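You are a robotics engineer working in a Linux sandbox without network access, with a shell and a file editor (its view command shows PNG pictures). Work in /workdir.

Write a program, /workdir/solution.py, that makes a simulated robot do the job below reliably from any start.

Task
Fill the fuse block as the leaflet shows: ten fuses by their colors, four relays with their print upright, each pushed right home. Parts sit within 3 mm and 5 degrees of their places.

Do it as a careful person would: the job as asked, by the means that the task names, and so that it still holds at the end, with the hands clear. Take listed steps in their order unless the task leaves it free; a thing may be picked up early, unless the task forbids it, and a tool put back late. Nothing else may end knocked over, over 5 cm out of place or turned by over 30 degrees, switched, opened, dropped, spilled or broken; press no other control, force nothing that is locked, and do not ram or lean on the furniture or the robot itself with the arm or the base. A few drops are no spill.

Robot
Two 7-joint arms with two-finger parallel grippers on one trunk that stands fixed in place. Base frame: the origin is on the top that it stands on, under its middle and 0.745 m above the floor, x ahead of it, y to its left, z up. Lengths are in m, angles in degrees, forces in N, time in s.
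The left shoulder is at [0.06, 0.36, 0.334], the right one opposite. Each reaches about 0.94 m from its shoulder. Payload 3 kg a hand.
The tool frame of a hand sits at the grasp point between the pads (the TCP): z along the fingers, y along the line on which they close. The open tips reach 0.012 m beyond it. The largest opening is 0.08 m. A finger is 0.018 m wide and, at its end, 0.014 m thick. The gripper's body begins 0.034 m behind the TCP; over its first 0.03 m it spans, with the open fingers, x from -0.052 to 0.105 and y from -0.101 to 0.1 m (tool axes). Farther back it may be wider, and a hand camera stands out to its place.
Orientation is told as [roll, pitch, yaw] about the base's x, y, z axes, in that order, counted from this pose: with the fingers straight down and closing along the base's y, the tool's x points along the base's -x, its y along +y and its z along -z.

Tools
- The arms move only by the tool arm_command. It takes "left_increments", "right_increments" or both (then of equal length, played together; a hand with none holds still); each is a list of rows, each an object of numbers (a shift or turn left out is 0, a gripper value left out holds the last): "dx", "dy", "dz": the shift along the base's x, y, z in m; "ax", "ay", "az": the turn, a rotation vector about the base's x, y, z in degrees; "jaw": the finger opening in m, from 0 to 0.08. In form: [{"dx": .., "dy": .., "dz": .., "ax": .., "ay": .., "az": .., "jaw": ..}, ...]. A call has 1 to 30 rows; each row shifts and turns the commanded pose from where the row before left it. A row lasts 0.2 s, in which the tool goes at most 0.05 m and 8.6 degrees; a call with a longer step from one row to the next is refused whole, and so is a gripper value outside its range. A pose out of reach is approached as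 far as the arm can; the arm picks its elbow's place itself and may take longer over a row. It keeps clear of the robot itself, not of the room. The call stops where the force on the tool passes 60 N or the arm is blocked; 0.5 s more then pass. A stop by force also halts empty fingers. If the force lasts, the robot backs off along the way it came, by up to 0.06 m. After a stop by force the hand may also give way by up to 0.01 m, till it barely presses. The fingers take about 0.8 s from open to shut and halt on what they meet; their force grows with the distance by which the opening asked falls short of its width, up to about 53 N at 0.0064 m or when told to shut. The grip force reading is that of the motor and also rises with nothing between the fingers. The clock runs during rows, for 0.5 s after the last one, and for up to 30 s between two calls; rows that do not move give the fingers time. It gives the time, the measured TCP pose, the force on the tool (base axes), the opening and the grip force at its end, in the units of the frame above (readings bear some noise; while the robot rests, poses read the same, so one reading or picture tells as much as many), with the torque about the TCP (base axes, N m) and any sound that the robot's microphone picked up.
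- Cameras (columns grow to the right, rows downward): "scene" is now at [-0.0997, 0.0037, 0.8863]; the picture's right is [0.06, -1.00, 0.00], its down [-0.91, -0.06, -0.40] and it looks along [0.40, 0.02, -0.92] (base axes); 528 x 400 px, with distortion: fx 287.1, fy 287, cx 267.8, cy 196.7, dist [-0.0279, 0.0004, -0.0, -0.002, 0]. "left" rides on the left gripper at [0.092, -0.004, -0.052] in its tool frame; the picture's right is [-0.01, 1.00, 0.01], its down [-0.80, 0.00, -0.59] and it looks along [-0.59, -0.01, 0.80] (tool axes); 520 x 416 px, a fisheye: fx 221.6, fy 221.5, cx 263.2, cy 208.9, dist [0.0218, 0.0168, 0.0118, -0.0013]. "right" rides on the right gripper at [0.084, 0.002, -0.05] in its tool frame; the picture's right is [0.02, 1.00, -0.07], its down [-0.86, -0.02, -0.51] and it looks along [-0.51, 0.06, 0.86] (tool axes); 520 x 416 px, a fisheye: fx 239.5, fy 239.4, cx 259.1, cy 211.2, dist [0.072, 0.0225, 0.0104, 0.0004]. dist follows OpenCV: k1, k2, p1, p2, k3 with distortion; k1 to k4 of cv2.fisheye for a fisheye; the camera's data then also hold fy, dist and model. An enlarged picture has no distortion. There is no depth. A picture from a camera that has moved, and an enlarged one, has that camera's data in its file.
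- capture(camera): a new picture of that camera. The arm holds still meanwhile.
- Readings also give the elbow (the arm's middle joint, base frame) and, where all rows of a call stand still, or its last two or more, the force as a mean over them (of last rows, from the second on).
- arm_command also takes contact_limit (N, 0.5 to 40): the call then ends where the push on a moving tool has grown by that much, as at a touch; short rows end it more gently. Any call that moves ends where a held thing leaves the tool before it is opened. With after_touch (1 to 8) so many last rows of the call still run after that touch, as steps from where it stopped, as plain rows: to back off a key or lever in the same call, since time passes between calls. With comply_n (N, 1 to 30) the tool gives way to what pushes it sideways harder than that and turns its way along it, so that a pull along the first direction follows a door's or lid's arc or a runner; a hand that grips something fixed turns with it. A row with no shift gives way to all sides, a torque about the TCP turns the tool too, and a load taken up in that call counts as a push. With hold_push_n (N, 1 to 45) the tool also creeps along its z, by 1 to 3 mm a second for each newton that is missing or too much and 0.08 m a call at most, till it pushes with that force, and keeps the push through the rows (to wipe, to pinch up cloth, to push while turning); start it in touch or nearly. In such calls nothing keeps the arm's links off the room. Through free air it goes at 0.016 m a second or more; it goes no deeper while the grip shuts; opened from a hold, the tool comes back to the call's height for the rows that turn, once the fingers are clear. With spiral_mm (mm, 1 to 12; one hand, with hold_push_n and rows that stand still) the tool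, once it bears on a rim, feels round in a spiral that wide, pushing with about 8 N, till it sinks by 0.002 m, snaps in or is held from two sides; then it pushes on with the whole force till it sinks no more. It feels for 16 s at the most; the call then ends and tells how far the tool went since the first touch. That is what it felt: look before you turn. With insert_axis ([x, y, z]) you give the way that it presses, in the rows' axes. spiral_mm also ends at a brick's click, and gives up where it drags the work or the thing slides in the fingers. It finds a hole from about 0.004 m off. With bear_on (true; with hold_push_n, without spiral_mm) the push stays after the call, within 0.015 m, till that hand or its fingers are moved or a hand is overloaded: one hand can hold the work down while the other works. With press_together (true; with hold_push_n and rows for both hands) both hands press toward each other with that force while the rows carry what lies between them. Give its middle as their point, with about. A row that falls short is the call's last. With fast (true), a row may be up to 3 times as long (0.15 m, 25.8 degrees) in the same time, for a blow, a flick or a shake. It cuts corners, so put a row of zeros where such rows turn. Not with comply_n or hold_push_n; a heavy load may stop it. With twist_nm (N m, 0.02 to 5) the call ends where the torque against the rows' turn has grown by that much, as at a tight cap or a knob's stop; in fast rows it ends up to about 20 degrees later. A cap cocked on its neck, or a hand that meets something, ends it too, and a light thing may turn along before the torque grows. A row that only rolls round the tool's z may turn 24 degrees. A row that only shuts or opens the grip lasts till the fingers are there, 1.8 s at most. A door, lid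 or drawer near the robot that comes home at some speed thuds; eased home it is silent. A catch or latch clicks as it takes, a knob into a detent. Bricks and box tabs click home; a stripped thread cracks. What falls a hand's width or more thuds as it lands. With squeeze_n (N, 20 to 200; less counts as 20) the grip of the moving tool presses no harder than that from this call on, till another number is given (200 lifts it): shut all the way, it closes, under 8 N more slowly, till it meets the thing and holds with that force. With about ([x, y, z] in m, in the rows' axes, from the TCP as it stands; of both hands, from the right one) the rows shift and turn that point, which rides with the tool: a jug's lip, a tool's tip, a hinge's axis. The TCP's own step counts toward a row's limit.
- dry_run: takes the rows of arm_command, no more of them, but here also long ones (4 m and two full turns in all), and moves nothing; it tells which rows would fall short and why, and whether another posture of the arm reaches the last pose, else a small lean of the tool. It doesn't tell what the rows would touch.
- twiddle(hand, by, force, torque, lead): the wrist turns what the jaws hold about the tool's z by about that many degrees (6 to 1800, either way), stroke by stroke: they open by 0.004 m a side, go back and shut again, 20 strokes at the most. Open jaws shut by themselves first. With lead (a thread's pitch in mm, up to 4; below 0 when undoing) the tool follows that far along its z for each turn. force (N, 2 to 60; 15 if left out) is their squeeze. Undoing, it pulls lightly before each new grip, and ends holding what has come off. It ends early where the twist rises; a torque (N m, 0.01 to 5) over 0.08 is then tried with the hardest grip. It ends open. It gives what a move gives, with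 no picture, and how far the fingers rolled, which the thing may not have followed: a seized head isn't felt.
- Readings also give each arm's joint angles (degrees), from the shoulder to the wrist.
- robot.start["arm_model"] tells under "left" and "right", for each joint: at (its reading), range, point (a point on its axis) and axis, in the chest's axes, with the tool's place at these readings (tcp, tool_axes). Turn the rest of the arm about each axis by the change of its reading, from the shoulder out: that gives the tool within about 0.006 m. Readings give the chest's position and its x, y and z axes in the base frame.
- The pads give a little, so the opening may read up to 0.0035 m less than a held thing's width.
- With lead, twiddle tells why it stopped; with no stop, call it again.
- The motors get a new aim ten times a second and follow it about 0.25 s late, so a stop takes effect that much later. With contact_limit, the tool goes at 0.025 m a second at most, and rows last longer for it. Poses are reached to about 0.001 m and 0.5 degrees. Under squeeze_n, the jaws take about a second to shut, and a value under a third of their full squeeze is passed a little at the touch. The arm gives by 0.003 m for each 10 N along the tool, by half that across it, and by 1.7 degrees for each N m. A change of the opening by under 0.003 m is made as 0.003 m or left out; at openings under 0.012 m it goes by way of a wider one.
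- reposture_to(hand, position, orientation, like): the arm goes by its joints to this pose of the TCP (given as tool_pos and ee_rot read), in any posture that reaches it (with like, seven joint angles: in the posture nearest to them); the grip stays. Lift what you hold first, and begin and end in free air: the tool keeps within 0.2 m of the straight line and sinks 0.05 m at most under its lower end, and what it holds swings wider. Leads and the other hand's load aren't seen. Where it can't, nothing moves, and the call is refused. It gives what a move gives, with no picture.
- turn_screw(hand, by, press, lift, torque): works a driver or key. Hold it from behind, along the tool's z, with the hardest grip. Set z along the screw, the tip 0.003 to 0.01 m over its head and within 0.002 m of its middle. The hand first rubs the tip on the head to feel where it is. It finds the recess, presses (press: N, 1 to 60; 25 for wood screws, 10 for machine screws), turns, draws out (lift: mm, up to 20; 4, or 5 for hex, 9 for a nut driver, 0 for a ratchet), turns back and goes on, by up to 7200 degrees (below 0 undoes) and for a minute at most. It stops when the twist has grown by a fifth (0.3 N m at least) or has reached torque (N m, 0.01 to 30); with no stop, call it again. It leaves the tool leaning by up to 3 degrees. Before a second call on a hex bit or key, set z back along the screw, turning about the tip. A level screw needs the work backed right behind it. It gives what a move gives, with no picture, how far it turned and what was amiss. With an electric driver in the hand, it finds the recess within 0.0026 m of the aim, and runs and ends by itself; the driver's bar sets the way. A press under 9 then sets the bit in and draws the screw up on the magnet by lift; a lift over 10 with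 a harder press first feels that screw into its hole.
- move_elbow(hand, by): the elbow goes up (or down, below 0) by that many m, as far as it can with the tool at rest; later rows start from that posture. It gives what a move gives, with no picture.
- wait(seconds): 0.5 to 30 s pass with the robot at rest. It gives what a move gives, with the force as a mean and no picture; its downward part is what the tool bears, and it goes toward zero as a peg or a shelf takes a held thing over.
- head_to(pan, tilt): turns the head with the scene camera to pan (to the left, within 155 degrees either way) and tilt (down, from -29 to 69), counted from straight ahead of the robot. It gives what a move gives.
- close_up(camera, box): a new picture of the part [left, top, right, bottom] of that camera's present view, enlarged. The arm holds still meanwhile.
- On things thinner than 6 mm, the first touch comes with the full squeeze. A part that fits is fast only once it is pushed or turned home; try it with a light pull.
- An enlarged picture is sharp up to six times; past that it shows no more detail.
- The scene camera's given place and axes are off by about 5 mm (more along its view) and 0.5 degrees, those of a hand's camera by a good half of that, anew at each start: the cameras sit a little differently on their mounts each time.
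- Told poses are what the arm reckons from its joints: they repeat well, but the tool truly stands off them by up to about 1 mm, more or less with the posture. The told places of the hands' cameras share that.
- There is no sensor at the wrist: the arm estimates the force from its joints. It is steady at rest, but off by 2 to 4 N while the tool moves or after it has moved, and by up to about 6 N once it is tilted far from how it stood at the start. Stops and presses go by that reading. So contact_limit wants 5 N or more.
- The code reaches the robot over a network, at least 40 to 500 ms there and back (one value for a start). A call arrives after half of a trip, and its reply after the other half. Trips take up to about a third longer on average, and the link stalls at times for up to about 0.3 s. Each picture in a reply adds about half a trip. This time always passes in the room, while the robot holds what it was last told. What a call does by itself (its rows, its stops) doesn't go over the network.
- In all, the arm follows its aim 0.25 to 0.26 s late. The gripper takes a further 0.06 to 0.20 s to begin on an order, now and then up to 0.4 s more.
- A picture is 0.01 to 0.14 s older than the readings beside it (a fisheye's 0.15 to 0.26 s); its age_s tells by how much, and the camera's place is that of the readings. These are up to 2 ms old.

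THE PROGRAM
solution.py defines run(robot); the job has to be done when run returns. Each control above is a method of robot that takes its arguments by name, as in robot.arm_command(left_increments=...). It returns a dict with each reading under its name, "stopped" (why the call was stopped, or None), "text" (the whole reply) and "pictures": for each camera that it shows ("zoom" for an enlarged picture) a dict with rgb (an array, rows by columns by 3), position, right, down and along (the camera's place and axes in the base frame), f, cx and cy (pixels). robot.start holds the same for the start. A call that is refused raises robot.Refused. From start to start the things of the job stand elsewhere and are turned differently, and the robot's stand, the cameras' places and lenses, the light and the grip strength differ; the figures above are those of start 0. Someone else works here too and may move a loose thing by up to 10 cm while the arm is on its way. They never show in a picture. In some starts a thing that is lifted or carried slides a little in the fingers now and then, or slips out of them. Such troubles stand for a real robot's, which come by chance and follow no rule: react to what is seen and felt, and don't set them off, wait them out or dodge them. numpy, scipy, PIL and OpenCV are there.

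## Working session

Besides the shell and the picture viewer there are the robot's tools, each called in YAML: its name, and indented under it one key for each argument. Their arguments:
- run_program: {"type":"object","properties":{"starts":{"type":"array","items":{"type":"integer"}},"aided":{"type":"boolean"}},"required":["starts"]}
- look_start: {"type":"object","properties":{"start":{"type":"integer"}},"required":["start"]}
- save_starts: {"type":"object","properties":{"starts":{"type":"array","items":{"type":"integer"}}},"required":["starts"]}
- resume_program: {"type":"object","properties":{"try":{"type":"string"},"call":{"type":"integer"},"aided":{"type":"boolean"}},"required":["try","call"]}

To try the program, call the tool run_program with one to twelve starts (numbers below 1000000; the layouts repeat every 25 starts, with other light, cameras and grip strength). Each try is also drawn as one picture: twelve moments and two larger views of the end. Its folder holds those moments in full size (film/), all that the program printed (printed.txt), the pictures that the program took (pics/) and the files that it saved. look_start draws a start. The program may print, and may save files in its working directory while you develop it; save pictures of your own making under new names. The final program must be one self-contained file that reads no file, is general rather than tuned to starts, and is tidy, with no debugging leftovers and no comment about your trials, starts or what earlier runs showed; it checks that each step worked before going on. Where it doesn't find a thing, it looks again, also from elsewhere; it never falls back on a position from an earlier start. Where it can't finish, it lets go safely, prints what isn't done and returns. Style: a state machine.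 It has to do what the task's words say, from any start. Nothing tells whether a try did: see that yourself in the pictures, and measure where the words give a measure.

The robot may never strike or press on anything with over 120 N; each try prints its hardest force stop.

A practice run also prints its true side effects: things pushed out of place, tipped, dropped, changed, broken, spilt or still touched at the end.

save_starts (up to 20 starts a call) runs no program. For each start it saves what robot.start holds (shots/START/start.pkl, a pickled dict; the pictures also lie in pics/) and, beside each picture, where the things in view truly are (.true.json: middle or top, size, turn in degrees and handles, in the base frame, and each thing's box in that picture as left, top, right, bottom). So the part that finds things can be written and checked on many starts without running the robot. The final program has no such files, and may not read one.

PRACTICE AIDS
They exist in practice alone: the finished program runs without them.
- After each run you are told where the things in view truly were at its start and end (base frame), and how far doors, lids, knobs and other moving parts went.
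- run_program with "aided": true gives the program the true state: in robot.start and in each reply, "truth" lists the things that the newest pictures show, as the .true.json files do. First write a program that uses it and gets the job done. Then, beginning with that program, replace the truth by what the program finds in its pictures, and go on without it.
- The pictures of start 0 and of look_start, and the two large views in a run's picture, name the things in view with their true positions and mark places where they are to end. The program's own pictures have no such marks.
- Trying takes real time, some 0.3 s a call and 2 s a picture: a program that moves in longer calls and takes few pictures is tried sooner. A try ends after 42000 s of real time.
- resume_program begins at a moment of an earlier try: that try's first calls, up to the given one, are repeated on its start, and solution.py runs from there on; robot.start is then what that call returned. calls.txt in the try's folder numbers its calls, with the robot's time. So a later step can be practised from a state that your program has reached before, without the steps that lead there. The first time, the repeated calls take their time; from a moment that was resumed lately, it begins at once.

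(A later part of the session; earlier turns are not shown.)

```bash
cd /workdir/dev/src; cat i_eyes.py g_scene.py
```

```text
# ---------------------------------------------------------------- looking at the table

def wall(x):
    return Box(Pose([x + 0.5, 0, 0.5]), np.array([0.5, 2, 1]))


def orbit(centre, azimuth, tilt, distance):
    return centre + turn(UP, azimuth) @ turn(EY, tilt) @ UP * distance


def precedence(score, shape):
    """Which of two fits at one place counts. The top of a relay alone looks much like a fuse."""
    return score + 0.1 * (shape.name == "relay")


class Eyes:
    """Takes the hand cameras round the table and keeps the scene up to date."""

    def __init__(self, rig, scene):
        self.rig, self.scene = rig, scene

    def close_up(self, hand, centre, reach):
        across = (self.rig.pose(hand) @ self.rig.mount[hand].told).R.T[:2]
        return self.rig.zoom(hand, centre + reach * np.vstack([across, -across]))

    def views_of(self, centre, azimuths=(), reach=0.075, distance=0.22):
        """Close pictures from above and from two sides; the azimuths given are tried first."""
        hand = "right" if centre[1] < 0 else "left"
        self.rig.park(OTHER[hand])
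        yaw = heading(centre - self.rig.chain[hand].point[0])
        screens, pictures = self.scene.screens(centre), []
        sides = [*azimuths, *(yaw + np.array([100, -140, -60, 40, 160]))]
        for azimuth, tilt in [(0, 0)] + [(azimuth, tilt) for tilt in (33, 18) for azimuth in sides]:
            eye = orbit(centre, azimuth, tilt, distance)
            known = any(np.linalg.norm(eye - picture.pose.p) < 0.5 * distance * tilt / 33 for picture in pictures)
            if len(pictures) < 3 and not known and not any(box.hides(centre, eye) for box in screens):
                with suppress(NoWay):
                    self.rig.view(hand, eye, centre, yaw)
                    pictures.append(self.close_up(hand, centre, reach))
        return pictures

    def study(self, shape, pose):
        """Look closely at what may be a part. Returns the part, or None."""
        pictures = self.views_of(pose.p, [heading(pose.R[:, 2])] if shape.name == "relay" else [])
        fitter = Fitter(pictures, pose.p, screens=self.scene.screens(pose.p))
        if not fitter.views:
            return None
        pose = fitter.settle(shape, pose, self.scene.block.table)
        upright = shape.name == "relay" and upright_print(pictures, shape, pose)
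        part = Part(shape, upright or pose, fitter.score(shape, pose), fitter.colour(shape, pose), bool(upright))
        log('STUDY', shape.name, pose.p.round(4), pose.R[:, 2].round(2), 'score %.2f hue %.0f sat %.2f' % (part.score, heading(part.colour), np.linalg.norm(part.colour)), bool(upright), len(pictures))  # DEV
        return part if part.score > 0.36 else None

    def sweep(self, shift):
        """Overlapping pictures of the table round the block; shift varies the places from which they are taken."""
        middle, pictures = self.scene.block.pose.p[1], []
        for index, y in enumerate(middle + np.arange(-0.39, 0.53, 0.13) + 0.04 * ((shift + 1) % 3 - 1)):
            hand, x = "right" if y < -0.05 else "left", (0.42, 0.27)[(index + shift) % 2]
            with suppress(NoWay):
                self.rig.park(OTHER[hand])
                self.rig.view(hand, np.array([x, np.clip(y, middle - 0.3, 0.5), 0.45]), np.array([max(x, 0.36), y, 0]), 0)
                for ahead in (0.17, 0.43):
                    pictures.append(self.rig.zoom(hand, np.array([ahead, y, 0]) + 0.2 * np.array([EX, -EX, EY, -EY])))
        if len(pictures) < 6:
            raise Trouble("the table can't be seen")
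        return pictures

    def candidates(self, pictures, low, high, rests):
        """Likely loose parts as (shape, pose), for rests given as (kind, axes, height of the top in mm)."""
        scene, found = self.scene, []
        for kind, axes, top in rests:
            shape = scene.shapes[kind]
            half, height = abs(axes) @ shape.half, scene.block.table + top * MM * scene.block.scale
            for score, x, y, yaw in find_tops(pictures, low, high, height, half[:2] - 0.2 * MM):
                found.append((score, shape, Pose([x, y, height - half[2]], turn(UP, yaw) @ axes)))
        fits, solids = [], scene.solids()
        for _, shape, pose in sorted(found, key=lambda item: -item[0]):
            if len(fits) < 70 and min(box.distance(pose.p) for box in solids) > 0 and not any(
                    score > 0.5 and np.linalg.norm(pose.p - other.p) < 0.01 for score, _, other in fits):
                fitter = Fitter(pictures, pose.p, screens=scene.screens(pose.p))
                if fitter.views:
                    pose = fitter.settle(shape, pose, scene.block.table)
                    fits.append((fitter.score(shape, pose), shape, pose))
        kept = []
        for score, shape, pose in sorted(fits, key=lambda fit: -precedence(*fit[:2])):
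            clear = min(box.distance(pose.p) for box in solids) > 2 * MM
            if score > 0.33 and clear and all(np.linalg.norm(pose.p - other.p) > 0.014 for _, other in kept):
                kept.append((shape, pose))
                log('CAND', shape.name, pose.p.round(3), '%.2f' % score)  # DEV
        return kept

    def survey(self, attempt):
        """Find the racks, the loose parts and the clutter. Later attempts also look for parts in odd places."""
        scene, pictures = self.scene, self.sweep(attempt)
        low, high = np.array([[-0.04, -0.5], [0.64, 0.65]]) + [0, scene.block.pose.p[1]]
        scene.racks = find_racks(pictures, low, high, scene.block)
        lying, standing, on_end = turn(EY, 90), np.eye(3), turn(EX, 90)
        rests = [("fuse", lying, 8.9), ("fuse", standing, 39.6), ("relay", lying, 28), ("relay", standing, 45),
                 ("relay", standing, 37)]
        if attempt:
            rests += [("fuse", lying, top) for top in range(15, 76, 6)] + [("relay", lying, top) for top in range(51, 88, 6)]
            rests += [("fuse", axes, top) for axes in (standing, on_end) for top in (22, 29, 47, 62, 70)]
        parts = []
        for shape, pose in sorted(self.candidates(pictures, low, high, rests), key=lambda item: -item[1].p[1]):
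            same = [part for part in scene.parts if part.shape is shape and np.linalg.norm(part.pose.p - pose.p) < 2 * MM
                    and part.pose.R[:, 2] @ pose.R[:, 2] > 0.995]
            parts.append(same[0] if same else self.study(shape, pose))
        scene.parts = []
        for part in sorted(filter(None, parts), key=lambda part: -precedence(part.score, part.shape)):
            if all(np.linalg.norm(part.pose.p - other.pose.p) > 0.014 for other in scene.parts):
                scene.parts.append(part)
        scene.clutter = []
        scene.clutter, scene.spots = map_table(pictures, low, high, scene.block.table, scene.obstacles())

    def confirm(self, hand, part):
        """From above a part: check that it still lies there, and set its place as this hand sees it."""
        shape, pose = part.shape, part.pose
        fitter = Fitter([self.close_up(hand, pose.p, 0.07)], pose.p, screens=self.scene.screens(pose.p))
        if not fitter.views or fitter.weights(shape, pose).sum() < 15:
            return True
        fit = fitter.fit(shape, pose, (0.8, 0.8, 0, 0, 0, 1), levels=(0, 1, 1, 2, 2))
        log('CONFIRM %.2f %.2f' % (fitter.score(shape, fit), fitter.score(shape, pose)), ((fit.p - pose.p) / MM).round(1))  # DEV
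        if fit.gap(pose)[0] < 2 * MM:
            part.pose = fit
        return fitter.score(shape, part.pose) > 0.25

    def grip_seen(self, hand, shape, grip, pictures):
        """The grip as pictures of the held part show it."""
        tool = self.rig.pose(hand)
        guess = tool @ grip.inverse()
        fingers = [Box(tool @ box.pose, box.half) for box in hand_boxes(grip_width(shape, grip) - 2 * MM)[:6]]
        fitter = Fitter(pictures, guess.p, 0.05, fingers)
        fits = [fitter.fit(shape, guess, (shift, 0.5, shift, 0.4, tilt, 0.4), tool.R, levels, 200)
                for shift, tilt, levels in ((0.7, 1.5, (1, 1, 2, 2, 2)), (2, 6, (0, 0, 1, 1, 2, 2, 2)),
                                            (5, 15, (0, 0, 0, 0, 1, 1, 1, 2, 2, 2)))]
        best = max(fits, key=lambda fit: fitter.score(shape, fit) - 0.01 * np.hypot(*np.divide(fit.gap(guess), (MM, 3))))
        for fit in fits: log('  GRIP %.2f' % fitter.score(shape, fit), ((fit.p - guess.p) @ tool.R / MM).round(1), (rotvec(fit.R @ guess.R.T) @ tool.R).round(1), '*' * (fit is best))  # DEV
        if fitter.score(shape, best) < 0.25:
            raise Trouble(f"the {shape.name} doesn't show between the fingers")
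        return best.inverse() @ tool

    def standing_out(self, seat, pictures):
        """How far the part in a seat stands above its home, or None if none shows there."""
        shape, home = self.scene.shapes[seat.kind], self.scene.home(seat)
        fitter = Fitter(pictures, home.p, screens=self.scene.screens(home.p))
        if not fitter.views:
            raise Trouble(f"{seat} can't be seen")
        fits = [fitter.fit(shape, home.shifted(rise * MM * UP), (0.5, 0.5, 1.5, 0, 0, 0.5), which=shape.on_body) for rise in (0, 4, 9)]
        best = max(fits, key=lambda fit: fitter.score(shape, fit, which=shape.on_body))
        log('SEAT', seat, '%.2f' % fitter.score(shape, best, which=shape.on_body), ((best.p - home.p) / MM).round(1))  # DEV
        return best.p[2] - home.p[2] if fitter.score(shape, best, which=shape.on_body) > 0.25 else None


# ---------------------------------------------------------------- colours, and what the leaflet says

@dataclass(eq=False)
class Seat:
    kind: str
    number: int
    colour: np.ndarray
    step: int = 0
    filled: bool = False
    snapped: bool = False
    home: bool = False
    tries: int = 0
    presses: int = 0

    def __str__(self):
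        return f"{self.kind} {self.number + 1} from the left"


def chroma(rgb):
    """Colours as points in a plane: grey at the origin, the hue as the direction."""
    r, g, b = np.moveaxis(np.asarray(rgb, float), -1, 0)
    return np.stack([r - (g + b) / 2, 0.866 * (g - b)], -1) / (np.max(rgb, -1, keepdims=True) + 15)


def colour_gap(a, b):
    a, b = (v / max(np.linalg.norm(v), 0.25) for v in (a, b))
    return float(((a - b) ** 2).sum())


def on_white(image):
    """A picture of paper, scaled so that the paper is white."""
    return image * 240 / np.percentile(image.reshape(-1, 3), 80, axis=0)


def blobs(mask, least):
    """The pixels (row, column) of each patch of a mask, largest patch first."""
    labels, _ = ndimage.label(mask)
    patches = [np.argwhere(labels[part] == index + 1) + [part[0].start, part[1].start]
               for index, part in enumerate(ndimage.find_objects(labels))]
    return sorted((patch for patch in patches if len(patch) >= least), key=len, reverse=True)


def read_plan(picture, sheet):
    """The seats with their colours, from the leaflet's view from above."""
    image = blur(on_white(picture.sample(sheet.part(*PLAN_PANEL, step=0.3 * MM))), 1)
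    dark = image.max(-1) < np.percentile(image.max(-1), 12) + 38
    shapes = blobs(ndimage.binary_fill_holes(dark) & ~dark, 120)[:14]
    shapes = [s for row in (shapes[:4], shapes[4:]) for s in sorted(row, key=lambda s: s[:, 1].mean())]
    places = np.vstack(list(SEATS.values()))
    if len(shapes) == len(places):
        model, middles = places + UP, np.array([s.mean(0) for s in shapes])
        if abs(model @ np.linalg.lstsq(model, middles, rcond=None)[0] - middles).max() < 6:
            names = [(kind, number) for kind in SEATS for number in range(len(SEATS[kind]))]
            return [Seat(*name, np.median(chroma(image[tuple(shape.T)]), 0)) for name, shape in zip(names, shapes)]
    raise Trouble("the leaflet's plan can't be read")


def read_steps(picture, sheet, seats):
    """Give each seat the step whose panel has its part as the icon at the top right. Returns the seats in order."""
    image = blur(on_white(picture.sample(sheet.part(0, 0, 1.05, 1, step=0.7 * MM))), 0.7)
    colours = chroma(image)
    patches = blobs((np.linalg.norm(colours, axis=-1) > 0.2) & (image.min(-1) < 130), 25)
    icons = {}
    for step in range(1, 7):
        corner = np.array([0.12 + 0.295 * (step // 3), 0.27 + 0.31 * (step % 3)]) * image.shape[:2]
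        patch = next((p for p in patches if len(p) < 700 and np.linalg.norm((p.mean(0) - corner) / [22, 60]) < 1), None)
        if patch is None:
            raise Trouble("the leaflet's steps can't be read")
        narrow, long = np.linalg.eigvalsh(np.cov(patch.T))
        icons[step] = ("relay" if narrow > 0.5 * long else "fuse", np.median(colours[tuple(patch.T)], 0))
    for seat in seats:
        seat.step = min(icons, key=lambda step: 9 * (icons[step][0] != seat.kind) + colour_gap(icons[step][1], seat.colour))
    if len({seat.step for seat in seats}) < len(icons):
        raise Trouble("the leaflet's steps don't match its plan")
    return sorted(seats, key=lambda seat: seat.step)


# ---------------------------------------------------------------- the table

RACKS = np.array([[64, 58, 9], [48, 52, 9]]) * MM


def find_racks(pictures, low, high, block):
    """The two slabs in which fuses and relays may stand."""
    racks = []
    for half in RACKS * block.scale:
        score, x, y, yaw = max(find_tops(pictures, low, high, block.table + 2 * half[2], half[:2]), default=[0] * 4)
        if score > 0.38:
            racks.append(Box(Pose([x, y, block.table + half[2]], turn(UP, yaw)), half + MM * np.array([1, 1, 0])))
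    return racks


def map_table(pictures, low, high, table, known):
    """Boxes round whatever isn't bare wood or one of the known boxes, and points well inside the table's top."""
    step = 2.5 * MM
    points = plane(Pose([0, 0, table + 0.01]), *(np.arange(a, b, step) for a, b in zip(low, high)))
    layers = np.full((len(pictures), *points.shape), np.inf, np.float32)
    for layer, picture in zip(layers, pictures):
        seen = picture.shows(points)
        layer[seen] = np.log(picture.sample(points)[seen] / picture.mount.white + 10)
    views = np.isfinite(layers).sum(0, keepdims=True)
    image = np.nan_to_num(np.take_along_axis(np.sort(layers, 0), views // 2, 0)[0], posinf=0)
    taken = np.any([box.hides(points - 0.01 * UP, 50 * UP) for box in known], 0)
    taken = ndimage.binary_dilation(taken, iterations=6)
    wood = ~taken
    for _ in range(5):
        off = image - np.median(image[wood], 0)
        spread = np.cov(off[wood].T) + 0.1 ** 2 + 0.015 ** 2 * np.eye(3)
        strange = np.sqrt((off @ np.linalg.inv(spread) * off).sum(-1))
        wood = ~taken & (strange < np.percentile(strange[~taken], 60))
    bare = ndimage.binary_opening(strange < 4.5, iterations=2)
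    outline = cv2.convexHull(blobs(bare, 1)[0][:, ::-1].astype(np.int32))
    inside = ndimage.distance_transform_edt(np.pad(cv2.fillConvexPoly(np.zeros(bare.shape, np.uint8), outline, 1), 1))[1:-1, 1:-1]
    clutter = []
    for patch in blobs(ndimage.binary_opening((inside > 4) & ~bare & ~taken), 6):
        height = min(1.2 * step * min(cv2.minAreaRect(patch.astype(np.int32))[1]), 0.058)
        for strip in np.array_split(points[tuple(patch.T)], 1 + np.ptp(patch[:, 0]) // 8):
            middle, half = (strip.min(0) + strip.max(0)) / 2, np.ptp(strip, axis=0) / 2 + 4 * MM
            clutter.append(Box(Pose([*middle[:2], table]), np.array([*half[:2], height])))
    return clutter, points[::4, ::4][inside[::4, ::4] * step > 0.07]
```

```bash
cd /workdir/dev/src; cat f_parts.py
```

```text
# ---------------------------------------------------------------- the parts

def levelled(pose):
    """The pose with its most upright axis set plumb."""
    axis = pose.R[:, abs(pose.R[2]).argmax()]
    return Pose(pose.p, Rotation.align_vectors(UP, axis * np.sign(axis[2]))[0].as_matrix() @ pose.R)


class Shape:
    """A kind of part. Its frame: origin amid the body, z away from the pins, axes as the block's when seated."""

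    def __init__(self, name, half, bevel, pins, pin_length, scale):
        self.name, self.bevel = name, bevel * MM
        self.half = np.array(half) * MM * scale
        self.pin_length = pin_length * MM * scale
        self.pin_half = abs(np.array(pins)).max((0, 1)) * MM * scale + 0.4 * MM
        lines = []
        for axis, signs in itertools.product(range(3), grid((-1, 1), (-1, 1))):
            lines.append([np.insert(signs, axis, end) * (self.half - self.bevel) for end in (-1, 1)])
        root, tip = -self.half[2], -self.half[2] - self.pin_length
        for a, b in np.array(pins) * MM * scale:
            lines += [[[*end, root], [*end, tip + 1.5 * MM]] for end in (a, b)]
            lines.append([[*(a + share * (b - a)), tip + self.bevel] for share in (0.2, 0.8)])
        marks = []
        for index, (a, b) in enumerate(np.array(lines)):
            count = max(2, round(np.linalg.norm(b - a) / (3.5 * MM)))
            marks += [(a + (b - a) * (i + 0.7) / (count + 0.4), unit(b - a), index) for i in range(count)]
        self.points, self.along, self.line = (np.array(column) for column in zip(*marks))
        self.on_body = self.line < 12
        # The turns that leave the body looking about the same, grouped by the side on which they leave the pins.
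        turns = [R for R in Rotation.create_group("O").as_matrix().round() + 0.0 if abs(abs(R) @ self.half - self.half).max() < 2 * MM]
        self.lookalikes = [[R for R in turns if (R[:, 2] == side).all()] for side in np.unique([R[:, 2] for R in turns], axis=0)]

    def boxes(self, pose):
        """The room that the body and the pins take up."""
        pins = Box(pose.backed(self.half[2] + self.pin_length / 2), np.r_[self.pin_half, self.pin_length / 2])
        return [Box(pose, self.half), pins]

    def lowest(self, pose):
        return min(box.corners()[:, 2].min() for box in self.boxes(pose))

    def weights(self, pose, eye, screens):
        """How much each point of the edges counts from eye: nothing if hidden, less inside the silhouette."""
        seen = ~Box(pose, self.half - 1.2 * self.bevel).hides(pose(self.points), eye)
        for box in screens:
            seen &= ~box.hides(pose(self.points), eye)
        facing = (abs(self.points) > self.half - 1.1 * self.bevel) & ((pose.inverse()(eye) - self.points) * self.points > 0)
        return seen * np.where(self.on_body, np.array([0, 1, 0.4, 0.4])[facing.sum(1)], 0.6)


def fuse_shape(scale):
    return Shape("fuse", (4.45, 14.6, 10.8), 0.4, [[(0, y - 4), (0, y + 4)] for y in (-8.2, 8.2)], 12.7, scale)


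def relay_shape(scale):
    pins = [[(x, y - 3.15), (x, y + 3.15)] for x, y in ((-8.4, 0), (8.4, 0), (0, -6.4))] + [[(-3.15, 8.6), (3.15, 8.6)]]
    return Shape("relay", (14, 14, 12.75), 0.2, pins, 11.5, scale)


def edge_field(image):
    """Edges as vectors of twice their normal's angle, of length about 1 on any clear edge."""
    logs = np.log(blur(image, 0.8) + 12)
    light = logs.mean(-1, keepdims=True)
    logs = light + 2 * blur(logs - light, 0.7)
    gx, gy = (cv2.Sobel(logs, cv2.CV_32F, dx, 1 - dx, scale=1 / 8) for dx in (1, 0))
    xx, yy, xy = (np.einsum("ijc,ijc->ij", a, b) for a, b in ((gx, gx), (gy, gy), (gx, gy)))
    power = xx + yy
    floor = 6 * np.percentile(power[::3, ::3], 40) + 0.012 ** 2
    return np.dstack([xx - yy, 2 * xy]) / (cv2.dilate(power, np.ones((3, 3))) + floor)[..., None]


class Fitter:
    """Fits a part's edges to those in pictures of a place."""
    BLURS = (1.6 * MM, 0.8 * MM, 0.35 * MM)

    def __init__(self, pictures, centre, reach=0.045, screens=()):
        self.screens, self.views = screens, []
        self.random = np.random.default_rng(0)
        for picture in pictures:
            if not picture.shows(centre, 12):
                continue
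            pose = picture.pose
            uv = picture.pixels(centre + reach * np.vstack([pose.R.T, -pose.R.T]))
            low = np.maximum(uv.min(0), 0).astype(int)
            high = uv.max(0).astype(int)
            edges = edge_field(picture.rgb[low[1]:high[1], low[0]:high[0]])
            sigmas = np.array(self.BLURS) * np.ptp(uv, axis=0).mean() / (2 * reach)
            self.views.append((picture, pose, low, [blur(edges, s) * np.hypot(1, s / 1.4) for s in sigmas]))

    def support(self, shape, p, R, level):
        """For poses (p, R): how well each point of the edges lies on an edge, by view, pose and point."""
        points = shape.points @ R.transpose(0, 2, 1) + p[:, None]
        ahead = points + MM * shape.along @ R.transpose(0, 2, 1)
        out = []
        for picture, pose, low, fields in self.views:
            uv = picture.pixels(points, pose)
            dx, dy = np.moveaxis(picture.pixels(ahead, pose) - uv, -1, 0)
            edge = sample(fields[level], uv - low)
            out.append((edge[..., 0] * (dy * dy - dx * dx) - edge[..., 1] * 2 * dx * dy) / (dx * dx + dy * dy + 1e-9))
        return np.clip(out, -0.2, 1.2)

    def weights(self, shape, pose):
        points, out = pose(shape.points), []
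        for picture, eye, _, _ in self.views:
            length = np.linalg.norm(np.cross(unit(points - eye.p), shape.along @ pose.R.T), axis=1)
            out.append(shape.weights(pose, eye.p, self.screens) * length * picture.shows(points))
        return np.array(out)

    def score(self, shape, pose, level=2, which=1):
        weights = self.weights(shape, pose) * which
        return (self.support(shape, pose.p[None], pose.R[None], level)[:, 0] * weights).sum() / (weights.sum() + 1)

    def fit(self, shape, pose, spread, axes=np.eye(3), levels=(0, 0, 0, 1, 1, 2, 2), count=120, which=1):
        """Search round pose by spread (three shifts in mm, three turns in degrees, along axes) for the best fit."""
        mean, scatter = np.zeros(6), np.diag(np.array(spread, float))
        best = pose
        for level in levels:
            tries = mean + self.random.normal(size=(count, len(scatter))) @ scatter
            tries[0] = mean
            p, R = pose.p + tries[:, :3] * MM @ axes.T, turn(tries[:, 3:] @ axes.T, 1) @ pose.R
            scores = np.einsum("vnk,vk->n", self.support(shape, p, R, level), self.weights(shape, best) * which)
            elite = tries[np.argsort(-scores)[:count // 8]]
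            scatter = (elite - (mean + elite.mean(0)) / 2) * 1.1 / np.sqrt(len(elite))
            mean = np.average(elite, 0, np.arange(len(elite), 0, -1))
            best = Pose(pose.p + axes @ mean[:3] * MM, turn(axes @ mean[3:], 1) @ pose.R)
        return best

    def settle(self, shape, pose, table):
        """Fit a part that rests about at pose: level unless it clearly leans, its pins on the side where they show."""
        def merit(fit):
            sunk = table - fit(shape.points)[:, 2].min()
            return (self.score(shape, fit) - 0.2) * self.weights(shape, fit).sum() * (1 if sunk < 5 * MM else 0.5)

        def best_way(body, spread):
            ways = [max((body @ Pose(R=R) for R in turns), key=merit) for turns in shape.lookalikes]
            return max((self.fit(shape, way, spread, levels=(1, 1, 2, 2), count=64) for way in ways), key=merit)

        level = self.fit(shape, levelled(pose), (1.2, 1.2, 1.5, 0, 0, 4), count=80, which=shape.on_body)
        level = best_way(level, (0.7, 0.7, 0.7, 0, 0, 1))
        afloat = level(shape.points)[:, 2].min() - table
        if abs(afloat) < 12 * MM:
            lying = self.fit(shape, level.shifted(-afloat * UP), (1.5, 1.5, 0.3, 0, 0, 2), count=80, which=shape.on_body)
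            level = max(level, best_way(lying, (0.7, 0.7, 0.7, 0, 0, 1)), key=merit)
        tips = [pose] + [Pose(level.p + 2 * MM * UP, turn(axis, 14) @ level.R) for axis in np.vstack([level.R.T, -level.R.T])
                         if abs(axis[2]) < 0.5]
        leaning = max((self.fit(shape, tip, (1.2, 1.2, 1.5, 7, 7, 3), which=shape.on_body) for tip in tips),
                      key=lambda fit: self.score(shape, fit, which=shape.on_body))
        if leaning.gap(levelled(leaning))[1] > 4:
            leaning = self.fit(shape, best_way(leaning, (0.7, 0.7, 0.7, 2, 2, 1)), (0.4, 0.4, 0.5, 2, 2, 1), levels=(1, 2, 2, 2))
            if leaning.gap(levelled(leaning))[1] > 4 and merit(leaning) > 1.15 * merit(level):
                return leaning
        return level

    def colour(self, shape, pose):
        """The colour of the part's upper face, mainly from the views without glare."""
        axis = abs(pose.R[2]).argmax()
        face = np.insert(grid(*[np.linspace(-0.8, 0.8, 7)] * 2), axis, np.sign(pose.R[2, axis]), 1) * shape.half
        colours, weights = [], []
        for picture, *_ in self.views:
            rgb = np.median(picture.sample(pose(face)[None])[0], 0)
            colours.append(chroma(rgb / picture.mount.white))
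            weights.append(0.05 if rgb.max() > 252 else 1.0)
        return np.average(colours, 0, weights)


def find_tops(pictures, low, high, height, halves):
    """Level rectangles at a height, between the corners low and high: (score, x, y, yaw) for each likely one."""
    step = 1.25 * MM
    rim = int(np.hypot(*halves) / step) + 2
    xs, ys = np.arange(low[0] - rim * step, high[0] + rim * step, step), np.arange(low[1] - rim * step, high[1] + rim * step, step)
    total, views = np.zeros((len(ys), len(xs), 2), np.float32), np.zeros((len(ys), len(xs), 1), np.float32)
    points = plane(Pose([0, 0, height]), xs, ys)
    for picture in pictures:
        rows, cols = np.nonzero(picture.shows(points[::8, ::8]))
        if len(rows) > 9:
            part = np.s_[max(8 * rows.min() - 8, 0):8 * rows.max() + 8, max(8 * cols.min() - 8, 0):8 * cols.max() + 8]
            seen = picture.shows(points[part], 4)[..., None]
            total[part] += edge_field(sample(blur(picture.rgb, 0.6), picture.pixels(points[part]))) * seen
            views[part] += seen
    edges = total / (views + 0.3)
    size = np.array(views.shape[:2]) - 2 * rim
    yaws = np.linspace(0, 180, int(2 * max(halves) / step) + 2, endpoint=False)
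    scores = np.empty((len(yaws), *size), np.float32)
    for index, yaw in enumerate(yaws):
        across = edges @ turn(UP, 2 * yaw)[:2, 0].astype(np.float32)
        sides = np.zeros((4, *size), np.float32)
        for side, (axis, sign) in zip(sides, itertools.product((0, 1), (-1, 1))):
            for share in np.linspace(-0.75, 0.75, 6):
                col, row = np.rint(turn(UP, yaw)[:2, :2] @ (np.roll([sign, share], axis) * halves) / step).astype(int) + rim
                side += across[row:row + size[0], col:col + size[1]]
            side *= (1 - 2 * axis) / 6
        scores[index] = (sides.mean(0) + sides.min(0)) / 2
    best = scores.max(0)
    rows, cols = np.nonzero((best >= cv2.dilate(best, np.ones((9, 9)))) & (best > 0.25))
    return [(best[r, c], xs[c + rim], ys[r + rim], yaws[scores[:, r, c].argmax()]) for r, c in zip(rows, cols)]


def upright_print(pictures, shape, pose):
    """The relay's pose turned so that its print stands upright along y, or None if the print can't be read."""
    lines = []
    for words in ("12V", "30A"):
        ink = cv2.putText(np.zeros((160, 320), np.uint8), words, (20, 130), cv2.FONT_HERSHEY_SIMPLEX, 4, 255, 12)
        x, y, w, h = cv2.boundingRect(ink)
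        lines.append(np.pad(cv2.resize(ink[y:y + h, x:x + w], (33, 14), interpolation=cv2.INTER_AREA), 3))
    template, across = blur(np.vstack(lines), 0.8), span(0.8, 0.025) * shape.half[0]
    turns = [pose @ Pose(R=turn(UP, 90 * quarter)) for quarter in range(4)]
    scores = np.zeros(4)
    for picture, (index, guess), sign in itertools.product(pictures, enumerate(turns), (1, -1)):
        if unit(picture.pose.p - guess([0, 0, shape.half[2]])) @ guess.R[:, 2] > 0.25:
            face = picture.sample(plane(guess.backed(-shape.half[2]), across, -across)).mean(-1)
            scores[index] = max(scores[index], best_match(sign * blur(face, 0.6), template)[0])
    second, best = np.sort(scores)[-2:]
    return turns[scores.argmax()] if best > 0.52 and best > second + 0.15 else None
```

```bash
cd /workdir/runs; ls -d 019*; grep -n "fuse 7" 019_start11*/log.txt | head -30
```

```text
019_start11
019_start2
019_start6
48:SEATS [('relay 1 ', 1), ('relay 2 ', 1), ('relay 3 ', 1), ('relay 4 ', 1), ('fuse 2 f', 2), ('fuse 5 f', 2), ('fuse 9 f', 2), ('fuse 4 f', 3), ('fuse 7 f', 3), ('fuse 1 f', 4), ('fuse 8 f', 4), ('fuse 6 f', 5), ('fuse 3 f', 6), ('fuse 10 ', 6)]
695:PLAN fuse 7 from the left  fit right 2.3 [ 0.257  0.001 -0.005] [0. 0. 0.]
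696:== PICK fuse 7 from the left
712:== HAND_OVER fuse 7 from the left
727:== INSERT fuse 7 from the left
744:== PRESS fuse 7 from the left
752:== INSPECT fuse 7 from the left
776:SEAT fuse 7 from the left 0.58 [0.3 0.1 3.1]
777:== PRESS fuse 7 from the left
787:== INSPECT fuse 7 from the left
811:SEAT fuse 7 from the left 0.57 [0.2 0.1 3.4]
812:== PRESS fuse 7 from the left
822:== INSPECT fuse 7 from the left
846:SEAT fuse 7 from the left 0.57 [0.3 0.2 3.1]
847:== CHOOSE fuse 7 from the left
1157:SEAT fuse 7 from the left 0.53 [ 0.4 -0.   3.6]
1163:PRINT Not done: fuse 7 from the left
```

```bash
cd /workdir/runs; sed -n '727,752p;777,787p;812,822p' 019_start11/log.txt | cut -c1-420; grep -h INSERTED 019_start11/log.txt 019_start6/log.txt
```

```text
== INSERT fuse 7 from the left
   #520 1023.1 repos r [0.492, -0.2777, 0.3121] [10.0, -32.4, 52.7] 0.0454 [0.2, -0.1, -0.5] [7, -21, -5, 149, 41, 47, -80] dq 1 
   #521 1025.5 repos r [0.2997, -0.6192, 0.3597] [0.0, -0.2, -0.2] 0.0454 [0.7, -0.8, -1.4] [-37, -36, -8, 148, -5, 67, -42] dq 0 
   #522 1029.4 repos l [0.2695, -0.1736, 0.1236] [0.0, 0.1, -95.7] 0.0274 [-0.9, -0.3, -0.5] [68, 22, 0, 122, 0, 35, -26] dq 2 
   #523 1030.4 arm_c l [0.2643, -0.1786, 0.1241] [0.0, 0.1, -95.7] 0.0274 [-0.6, -0.9, -0.5] [68, 22, 0, 121, 0, 35, -26]  
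   #524 1031.7 arm_c l [0.2643, -0.1787, 0.0965] [0.0, 0.1, -95.7] 0.0274 [-1.1, 0.7, 0.0] [68, 25, 0, 121, 0, 32, -26]  
   #525 close_up left [150, 205, 354, 395] wall 1136 cpu 77
  GRIP 0.69 [-0.2  0.3  0.1] [-0.5  1.2 -0.6] *
  GRIP 0.69 [-0.3  0.3  0.1] [-0.4  1.2 -0.5] 
  GRIP 0.50 [-12.7   0.7  11.2] [-1.1 40.7 -0.4] 
   #526 1034.5 arm_c l [0.2642, -0.177, 0.0684] [-0.4, -1.2, -96.7] 0.0274 [-2.2, -0.1, 0.2] [67, 29, 2, 122, 0, 27, -27]  
   #527 1043.0 arm_c l [0.2642, -0.1774, 0.0575] [0.9, -1.8, -96.1] 0.0274 [0.3, -0.4, -1.7] [67, 30, 1, 122, -1, 25, -25]  the left went: [-0.0008, 0.0004, -0.0056] | stopped in row 1 (left hand): it sank and bears again, or is held from two sides
   #528 1045.7 arm_c l [0.2636, -0.1793, 0.057] [1.1, -2.3, -96.1] 0.0274 [-1.9, -4.0, -1.8] [67, 30, 1, 122, -2, 24, -25]  stopped in row 9 (left hand): TOUCH; the commanded pose now lies on the row's line, as far along as the tool got
INSERTED False [-1.6 -0.4 -2.5]
   #529 1047.5 arm_c l [0.2636, -0.1792, 0.0569] [1.1, -2.4, -96.1] 0.0344 [-1.3, -1.1, -0.6] [67, 30, 2, 122, -2, 24, -25]  
   #530 1049.3 arm_c l [0.2635, -0.1771, 0.1255] [0.8, -2.1, -96.1] 0.0344 [-1.5, 0.1, -1.4] [66, 21, 3, 123, -1, 32, -25]  
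   #531 1050.3 arm_c l [0.2699, -0.1721, 0.1251] [0.8, -2.1, -96.1] 0.0344 [-1.7, 0.1, -0.9] [65, 21, 3, 124, -1, 32, -26]  
== PRESS fuse 7 from the left
   #532 1051.5 repos l [0.2694, -0.1739, 0.1242] [-0.1, -0.1, -96.1] 0.0344 [-1.6, -0.5, -0.5] [65, 22, 3, 122, -1, 35, -26] dq 0 
   #533 1053.0 arm_c l [0.2645, -0.1783, 0.1243] [-0.1, -0.1, -96.1] 0.0 [-1.4, -1.0, -1.5] [66, 22, 3, 121, -2, 35, -25]  
   #534 1054.0 arm_c l [0.2649, -0.179, 0.1096] [0.0, -0.1, -96.1] 0.0 [-1.7, -0.2, -0.3] [65, 24, 3, 121, -2, 34, -25]  
   #535 1057.5 arm_c l [0.2642, -0.1783, 0.0675] [0.0, 0.0, -96.1] 0.0 [-0.6, -0.3, -0.1] [65, 29, 3, 121, -3, 29, -24]  stopped in row 12 (left hand): TOUCH; the commanded pose now lies on the row's line, as far along as the tool got
   #536 1060.0 arm_c l [0.2637, -0.1791, 0.0671] [0.3, -0.1, -96.1] 0.0 [-1.1, 0.4, 1.5] [65, 29, 3, 121, -3, 29, -24]  stopped in row 8 (left hand): TOUCH; the commanded pose now lies on the row's line, as far along as the tool got
   #537 1061.6 arm_c l [0.2639, -0.1781, 0.1242] [0.0, 0.1, -96.0] 0.0 [-0.4, 0.3, -0.2] [64, 22, 4, 121, -2, 35, -24]  
   #538 1062.6 arm_c l [0.2704, -0.1734, 0.1238] [0.0, 0.1, -96.1] 0.0 [-0.3, 0.0, -1.4] [64, 22, 4, 122, -2, 35, -25]  
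== INSPECT fuse 7 from the left
== PRESS fuse 7 from the left
   #554 1091.9 repos r [0.299, -0.6207, 0.3607] [0.4, -0.2, 0.1] 0.0454 [-0.5, 0.2, -0.4] [-37, -36, -8, 148, -5, 68, -42] dq 1 
   #555 1094.7 repos l [0.5341, 0.3073, 0.2406] [-15.5, 10.7, -139.1] 0.0 [0.5, -0.7, -1.2] [-6, -1, 17, 134, -21, 55, -112] dq 2 
   #556 1097.4 repos l [0.2688, -0.1738, 0.124] [0.0, -0.1, 83.9] 0.0 [-1.8, -0.3, -1.1] [20, 33, 48, 120, -37, 42, -182] dq 1 
   #557 1098.3 arm_c l [0.2645, -0.1784, 0.1242] [0.1, 0.0, 84.1] 0.0 [-1.4, -0.3, -0.8] [21, 33, 48, 119, -37, 43, -181]  
   #558 1099.4 arm_c l [0.2642, -0.1783, 0.1086] [0.1, -0.1, 84.1] 0.0 [-1.3, -0.6, -0.7] [22, 35, 47, 119, -39, 42, -180]  
   #559 1102.9 arm_c l [0.2643, -0.1785, 0.0673] [0.1, -0.1, 84.1] 0.0 [-1.8, 0.1, 1.1] [26, 40, 42, 118, -44, 38, -177]  stopped in row 12 (left hand): TOUCH; the commanded pose now lies on the row's line, as far along as the tool got
   #560 1105.4 arm_c l [0.2638, -0.179, 0.0671] [-0.2, -0.1, 84.1] 0.0 [-0.6, 0.2, 1.4] [26, 40, 42, 118, -44, 38, -177]  stopped in row 8 (left hand): TOUCH; the commanded pose now lies on the row's line, as far along as the tool got
   #561 1107.0 arm_c l [0.2643, -0.1776, 0.124] [-0.2, 0.0, 84.2] 0.0 [-0.3, 0.6, -0.7] [20, 33, 49, 119, -38, 43, -181]  
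   #562 1108.0 arm_c l [0.2695, -0.1733, 0.1238] [-0.2, 0.0, 84.1] 0.0 [-1.5, -0.3, -1.6] [20, 33, 49, 120, -38, 42, -182]  
== INSPECT fuse 7 from the left
== PRESS fuse 7 from the left
   #578 1136.0 repos r [0.2995, -0.6202, 0.3605] [-0.2, 0.0, 0.0] 0.0454 [-0.4, 0.0, -0.3] [-38, -36, -8, 148, -5, 67, -42] dq 1 
   #579 1138.4 repos l [0.5352, 0.275, 0.2771] [3.1, 2.1, -47.6] 0.0 [-0.1, -0.2, -0.7] [10, -7, 0, 135, -4, 51, -33] dq 1 
   #580 1140.8 repos l [0.269, -0.1745, 0.1245] [0.2, 0.1, -96.1] 0.0 [-1.4, -1.4, -0.1] [59, 22, 8, 122, -6, 35, -23] dq 1 
   #581 1141.8 arm_c l [0.2641, -0.1783, 0.1245] [0.1, 0.0, -96.0] 0.0 [-0.2, -0.2, -0.1] [60, 22, 9, 121, -6, 35, -22]  
   #582 1142.8 arm_c l [0.2642, -0.1783, 0.1096] [0.1, 0.0, -96.1] 0.0 [-0.9, -0.5, -1.1] [60, 24, 8, 121, -6, 34, -22]  
   #583 1146.6 arm_c l [0.2648, -0.179, 0.0667] [0.1, 0.0, -96.0] 0.0 [-0.8, -0.6, 0.4] [60, 29, 8, 120, -8, 29, -21]  stopped in row 12 (left hand): TOUCH; the commanded pose now lies on the row's line, as far along as the tool got
   #584 1149.2 arm_c l [0.2642, -0.1793, 0.0669] [0.3, -0.2, -96.0] 0.0 [-1.1, 0.1, 1.1] [60, 29, 8, 121, -8, 29, -20]  stopped in row 9 (left hand): TOUCH; the commanded pose now lies on the row's line, as far along as the tool got
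   #585 1150.8 arm_c l [0.2647, -0.1778, 0.1241] [0.1, 0.0, -96.0] 0.0 [-0.5, -0.8, -0.7] [59, 22, 10, 121, -6, 35, -22]  
   #586 1151.9 arm_c l [0.2696, -0.1733, 0.1251] [0.1, 0.0, -96.0] 0.0 [-0.7, 0.5, -0.2] [58, 22, 10, 122, -6, 35, -22]  
== INSPECT fuse 7 from the left
INSERTED True [ 0.4  0.3 -1. ]
INSERTED True [-0.4 -0.5  0.1]
INSERTED True [-1.5 -0.5  0.1]
INSERTED True [ 0.8 -0.  -1. ]
INSERTED True [-2.8  0.7  1.6]
INSERTED True [-1.1 -0.2  0.8]
INSERTED True [-1.2  0.3  0.8]
INSERTED True [-0.1  0.1  0.9]
INSERTED False [-1.6 -0.4 -2.5]
INSERTED True [ 0.5 -0.5 -0.1]
INSERTED True [-0.5  0.   0.6]
INSERTED True [-1.6 -0.2  1.1]
INSERTED True [-0.7  0.3  0.5]
INSERTED True [-1.1  0.4  0.8]
INSERTED True [ 0.3  0.9 -1.5]
INSERTED False [-2.4 -1.3 -4.4]
INSERTED True [-0.4 -0.1  0.1]
INSERTED True [-0.7 -0.2 -0.7]
INSERTED True [0.  0.7 0.2]
INSERTED True [-0.3  0.6 -0.6]
INSERTED True [-0.4 -0.4 -0.2]
INSERTED True [0.1 0.7 1.1]
INSERTED True [-1.3 -0.4 -0.1]
INSERTED True [-0.4  0.5  0. ]
INSERTED True [-0.4  0.3 -0.1]
INSERTED True [ 0.2 -0.2  0.6]
INSERTED True [-1.4  0.5  0.3]
INSERTED True [-1.3  0.4  0.9]
```

```bash
cd /workdir/runs; n=$(grep -n "INSERTED False" 019_start6/log.txt | cut -d: -f1); sed -n "$((n-12)),$((n+14))p" 019_start6/log.txt | cut -c1-420; echo; grep -h -B1 "INSERTED" 019_start11/log.txt | grep -v INSERTED | cut -c1-330; ls 019_start11 | head -20; ls 019_start11 | grep -v pkl; cat /workdir/dev/v.py
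```

```text
   #312 538.6 repos l [0.3, 0.62, 0.3603] [-0.2, 0.1, 0.1] 0.0453 [0.5, -0.7, 0.5] [-38, -36, -8, 148, -5, 68, -42] dq 1 
   #313 541.6 repos r [0.3432, 0.067, 0.1498] [19.7, -13.0, 47.8] 0.0262 [2.5, -0.8, 0.5] [59, 9, -2, 140, 52, 22, -40] dq 3 
   #314 544.5 repos r [0.3277, -0.0146, 0.1248] [0.0, 0.2, 6.7] 0.0262 [0.3, -0.9, 0.4] [51, 4, 0, 149, 0, 25, 45] dq 0 
   #315 545.5 arm_c r [0.3276, -0.0144, 0.1246] [0.1, 0.2, 6.8] 0.0262 [0.4, -0.8, 0.4] [51, 4, 0, 149, 0, 25, 45]  
   #316 546.7 arm_c r [0.3282, -0.0143, 0.0986] [0.1, 0.1, 6.8] 0.0262 [0.9, -0.2, 0.3] [51, 9, 0, 149, 0, 21, 45]  
   #317 close_up right [174, 193, 335, 347] wall 612 cpu 62
  GRIP 0.78 [ 1.6  0.3 -0.7] [-0.2 -2.8  0.4] 
  GRIP 0.78 [ 1.7  0.3 -0.8] [-0.3 -2.7  0.3] 
  GRIP 0.78 [ 1.5  0.3 -0.7] [-0.2 -2.8  0.5] *
   #318 549.5 arm_c r [0.3306, -0.015, 0.07] [-0.3, 2.6, 7.3] 0.0262 [1.3, -0.5, 1.0] [49, 14, 2, 147, 3, 20, 41]  
   #319 556.9 arm_c r [0.333, -0.0158, 0.0609] [1.2, 5.2, 6.7] 0.0262 [-1.2, -0.5, 1.6] [45, 16, 5, 146, 8, 20, 36]  the right went: [0.0017, -0.0009, -0.0038] | stopped in row 1 (right hand): it sank and bears again, or is held from two sides
   #320 559.0 arm_c r [0.333, -0.0158, 0.0612] [1.2, 5.2, 6.7] 0.0262 [-1.1, -0.8, 1.7] [45, 16, 5, 146, 8, 20, 36]  stopped in row 7 (right hand): TOUCH; the commanded pose now lies on the row's line, as far along as the tool got
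INSERTED False [-2.4 -1.3 -4.4]
   #321 560.4 arm_c r [0.333, -0.0158, 0.0611] [1.2, 5.2, 6.7] 0.0334 [-0.2, 0.3, -0.1] [45, 16, 5, 146, 8, 20, 36]  
   #322 562.1 arm_c r [0.3327, -0.0161, 0.1251] [1.2, 5.2, 6.7] 0.0334 [1.2, 1.1, 0.9] [45, 5, 5, 147, 7, 30, 37]  
== PRESS relay 2 from the left
   #323 565.1 repos r [0.3281, -0.0147, 0.1246] [0.0, 0.1, 97.0] 0.0334 [0.5, 1.4, 1.0] [48, 4, 3, 149, -1, 25, -44] dq 4 
   #324 566.5 arm_c r [0.3282, -0.0149, 0.1243] [0.0, 0.1, 96.9] 0.0 [0.8, 1.2, 1.1] [48, 4, 3, 149, -1, 25, -43]  
   #325 567.5 arm_c r [0.3282, -0.0153, 0.1132] [0.0, 0.1, 96.9] 0.0 [0.6, 1.2, 1.6] [48, 6, 3, 149, -1, 23, -43]  
   #326 570.8 arm_c r [0.3272, -0.0148, 0.0738] [0.0, 0.1, 96.9] 0.0 [0.0, -0.6, -0.1] [52, 13, 0, 148, 0, 17, -44]  stopped in row 12 (right hand): TOUCH; the commanded pose now lies on the row's line, as far along as the tool got
   #327 573.2 arm_c r [0.3276, -0.0143, 0.0715] [0.0, 0.2, 96.8] 0.0 [-0.2, 0.8, 0.4] [51, 14, 0, 148, 0, 17, -44]  heard: snap | stopped in row 8 (right hand): TOUCH; the commanded pose now lies on the row's line, as far along as the tool got
   #328 574.8 arm_c r [0.3278, -0.0143, 0.1254] [-0.1, 0.1, 96.9] 0.0 [-0.5, -0.7, -0.2] [51, 4, 0, 149, 0, 25, -44]  
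== INSPECT relay 2 from the left
   #329 577.0 repos r [0.4762, -0.3398, 0.2508] [-0.6, 0.6, 48.3] 0.0 [1.3, 0.8, 1.3] [7, -16, -4, 149, -2, 46, -43] dq 0 
   #330 579.5 repos r [0.2992, -0.6204, 0.3602] [0.1, 0.1, 0.0] 0.0 [1.0, 1.2, 2.2] [-38, -36, -8, 148, -5, 67, -42] dq 1 
   #331 582.7 repos l [0.4385, 0.2698, 0.333] [-8.0, 6.8, -35.0] 0.0453 [0.5, -0.1, 0.6] [11, -22, 0, 139, 4, 71, -25] dq 1 
   #332 584.8 repos l [0.3212, -0.03, 0.1937] [-2.3, 32.4, -61.0] 0.0453 [0.1, 0.2, 1.7] [53, 16, 3, 116, 0, 79, -3] dq 2 

   #264 492.9 arm_c l [0.3327, -0.0711, 0.0573] [-0.5, -1.0, -6.5] 0.0263 [-0.2, -0.5, -0.3] [63, 23, -4, 135, 3, 20, 48]  the left went: [0.0003, 0.0001, -0.008] | heard: snap | stopped in row 1 (left hand): it sank and bears again, or is held from two sides
--
   #296 556.4 arm_c l [0.3273, -0.126, 0.0568] [0.7, -0.2, -6.1] 0.0263 [-0.9, -0.6, 0.6] [68, 28, -6, 124, 5, 26, 51]  the left went: [0.0004, -0.0005, -0.0077] | heard: snap | stopped in row 1 (left hand): it sank and bears again, or is held from two sides
--
   #352 667.0 arm_c l [0.3234, -0.1804, 0.0576] [0.8, 3.5, -6.5] 0.0263 [-1.3, 1.2, -0.5] [70, 34, -7, 112, 11, 35, 49]  the left went: [0.0018, 0.0008, -0.0104] | heard: snap | stopped in row 1 (left hand): it sank and bears again, or is held from two sides
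--
   #406 781.0 arm_c l [0.3146, -0.2337, 0.0571] [-0.5, -2.0, -6.1] 0.0263 [-1.2, -1.4, 1.0] [77, 39, -10, 105, 9, 34, 55]  the left went: [-0.0003, 0.0002, -0.0076] | heard: snap | stopped in row 1 (left hand): it sank and bears again, or is held from two sides
--
   #425 824.6 arm_c r [0.2749, -0.0712, 0.0499] [-0.7, 9.3, 84.0] 0.0274 [-2.0, -0.7, 1.1] [52, 11, 0, 156, -16, 20, -15]  the right went: [-0.0005, 0.0018, -0.0095] | heard: snap | stopped in row 1 (right hand): it sank and bears again, or is held from two sides
--
   #444 866.6 arm_c r [0.2692, -0.1363, 0.052] [0.9, 11.2, 84.0] 0.0274 [-2.0, -0.5, 1.6] [39, 6, 5, 164, -21, 19, -17]  the right went: [0.0004, 0.0014, -0.0092] | heard: snap | stopped in row 1 (right hand): it sank and bears again, or is held from two sides
--
   #463 904.5 arm_c l [0.2598, -0.2209, 0.0497] [0.1, 10.8, -96.0] 0.0274 [-0.3, -0.9, 0.7] [55, 41, 17, 102, -21, 49, -10]  the left went: [0.0003, -0.0009, -0.0095] | heard: snap | stopped in row 1 (left hand): it sank and bears again, or is held from two sides
--
   #495 970.9 arm_c l [0.2711, -0.1145, 0.0532] [-0.1, -1.0, -96.0] 0.0274 [-1.8, -0.3, 0.4] [62, 25, 3, 133, -2, 21, -28]  the left went: [-0.0003, 0.0002, -0.0093] | heard: snap | stopped in row 1 (left hand): it sank and bears again, or is held from two sides
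--
   #528 1045.7 arm_c l [0.2636, -0.1793, 0.057] [1.1, -2.3, -96.1] 0.0274 [-1.9, -4.0, -1.8] [67, 30, 1, 122, -2, 24, -25]  stopped in row 9 (left hand): TOUCH; the commanded pose now lies on the row's line, as far along as the tool got
--
   #656 1288.5 arm_c l [0.277, -0.0509, 0.0539] [0.7, -0.5, -96.2] 0.0274 [-0.6, -0.5, 0.0] [63, 19, 0, 143, 0, 16, -33]  the left went: [-0.0006, 0.0001, -0.0088] | heard: snap | stopped in row 1 (left hand): it sank and bears again, or is held from two sides
--
   #688 1350.5 arm_c l [0.2622, -0.2002, 0.0532] [-0.3, 0.5, -96.2] 0.0274 [-0.2, 0.6, -1.1] [70, 33, 0, 115, 0, 30, -26]  the left went: [0.0003, -0.0006, -0.0096] | heard: snap | stopped in row 1 (left hand): it sank and bears again, or is held from two sides
--
   #708 1391.9 arm_c r [0.2666, -0.1572, 0.0502] [-0.1, 10.8, 83.8] 0.0274 [-2.0, -0.1, 0.2] [46, 5, -3, 167, -24, 16, -16]  the right went: [0.0006, 0.0007, -0.0094] | heard: snap | stopped in row 1 (right hand): it sank and bears again, or is held from two sides
--
   #736 1444.4 arm_c l [0.2732, -0.0939, 0.0541] [-1.2, -1.0, -96.4] 0.0274 [0.0, 0.6, 0.7] [60, 23, 3, 136, 0, 20, -32]  the left went: [-0.0001, -0.0008, -0.0094] | heard: snap | stopped in row 1 (left hand): it sank and bears again, or is held from two sides
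--
   #787 1540.7 arm_c l [0.2576, -0.2441, 0.0531] [-0.4, 1.2, -96.3] 0.0274 [0.0, -0.2, 1.4] [66, 39, 5, 105, -6, 36, -20]  the left went: [-0.0002, -0.0008, -0.0098] | heard: snap | stopped in row 1 (left hand): it sank and bears again, or is held from two sides
calls.txt
film
film.png
log.txt
p0007.pkl
p0010.pkl
p0012.pkl
p0013.pkl
p0015.pkl
p0017.pkl
p0019.pkl
p0021.pkl
p0023.pkl
p0028.pkl
p0030.pkl
p0032.pkl
p0035.pkl
p0037.pkl
p0041.pkl
p0042.pkl
calls.txt
film
film.png
log.txt
pics
printed.txt
solution.py
import pickle,cv2,numpy as np
def tile(ims,cols,out='/workdir/dev/t.png',labels=None):
    ims=[np.ascontiguousarray(i if i.ndim==3 else np.repeat(i[...,None],3,2)).astype(np.uint8) for i in ims]
    H=max(i.shape[0] for i in ims);W=max(i.shape[1] for i in ims)
    rows=-(-len(ims)//cols); M=np.zeros((rows*H,cols*W,3),np.uint8)
    for k,i in enumerate(ims):
        r,c=divmod(k,cols); M[r*H:r*H+i.shape[0],c*W:c*W+i.shape[1]]=i[:,:,::-1]
        if labels: cv2.putText(M,str(labels[k]),(c*W+3,r*H+14),0,0.45,(0,255,255),1)
    cv2.imwrite(out,M)
def load(r): return pickle.load(open(f'/workdir/runs/{r}/saved.pkl','rb'))
import glob
def recs(r): return [pickle.load(open(f,'rb')) for f in sorted(glob.glob(f'/workdir/runs/{r}/p[0-9]*.pkl'))]
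```

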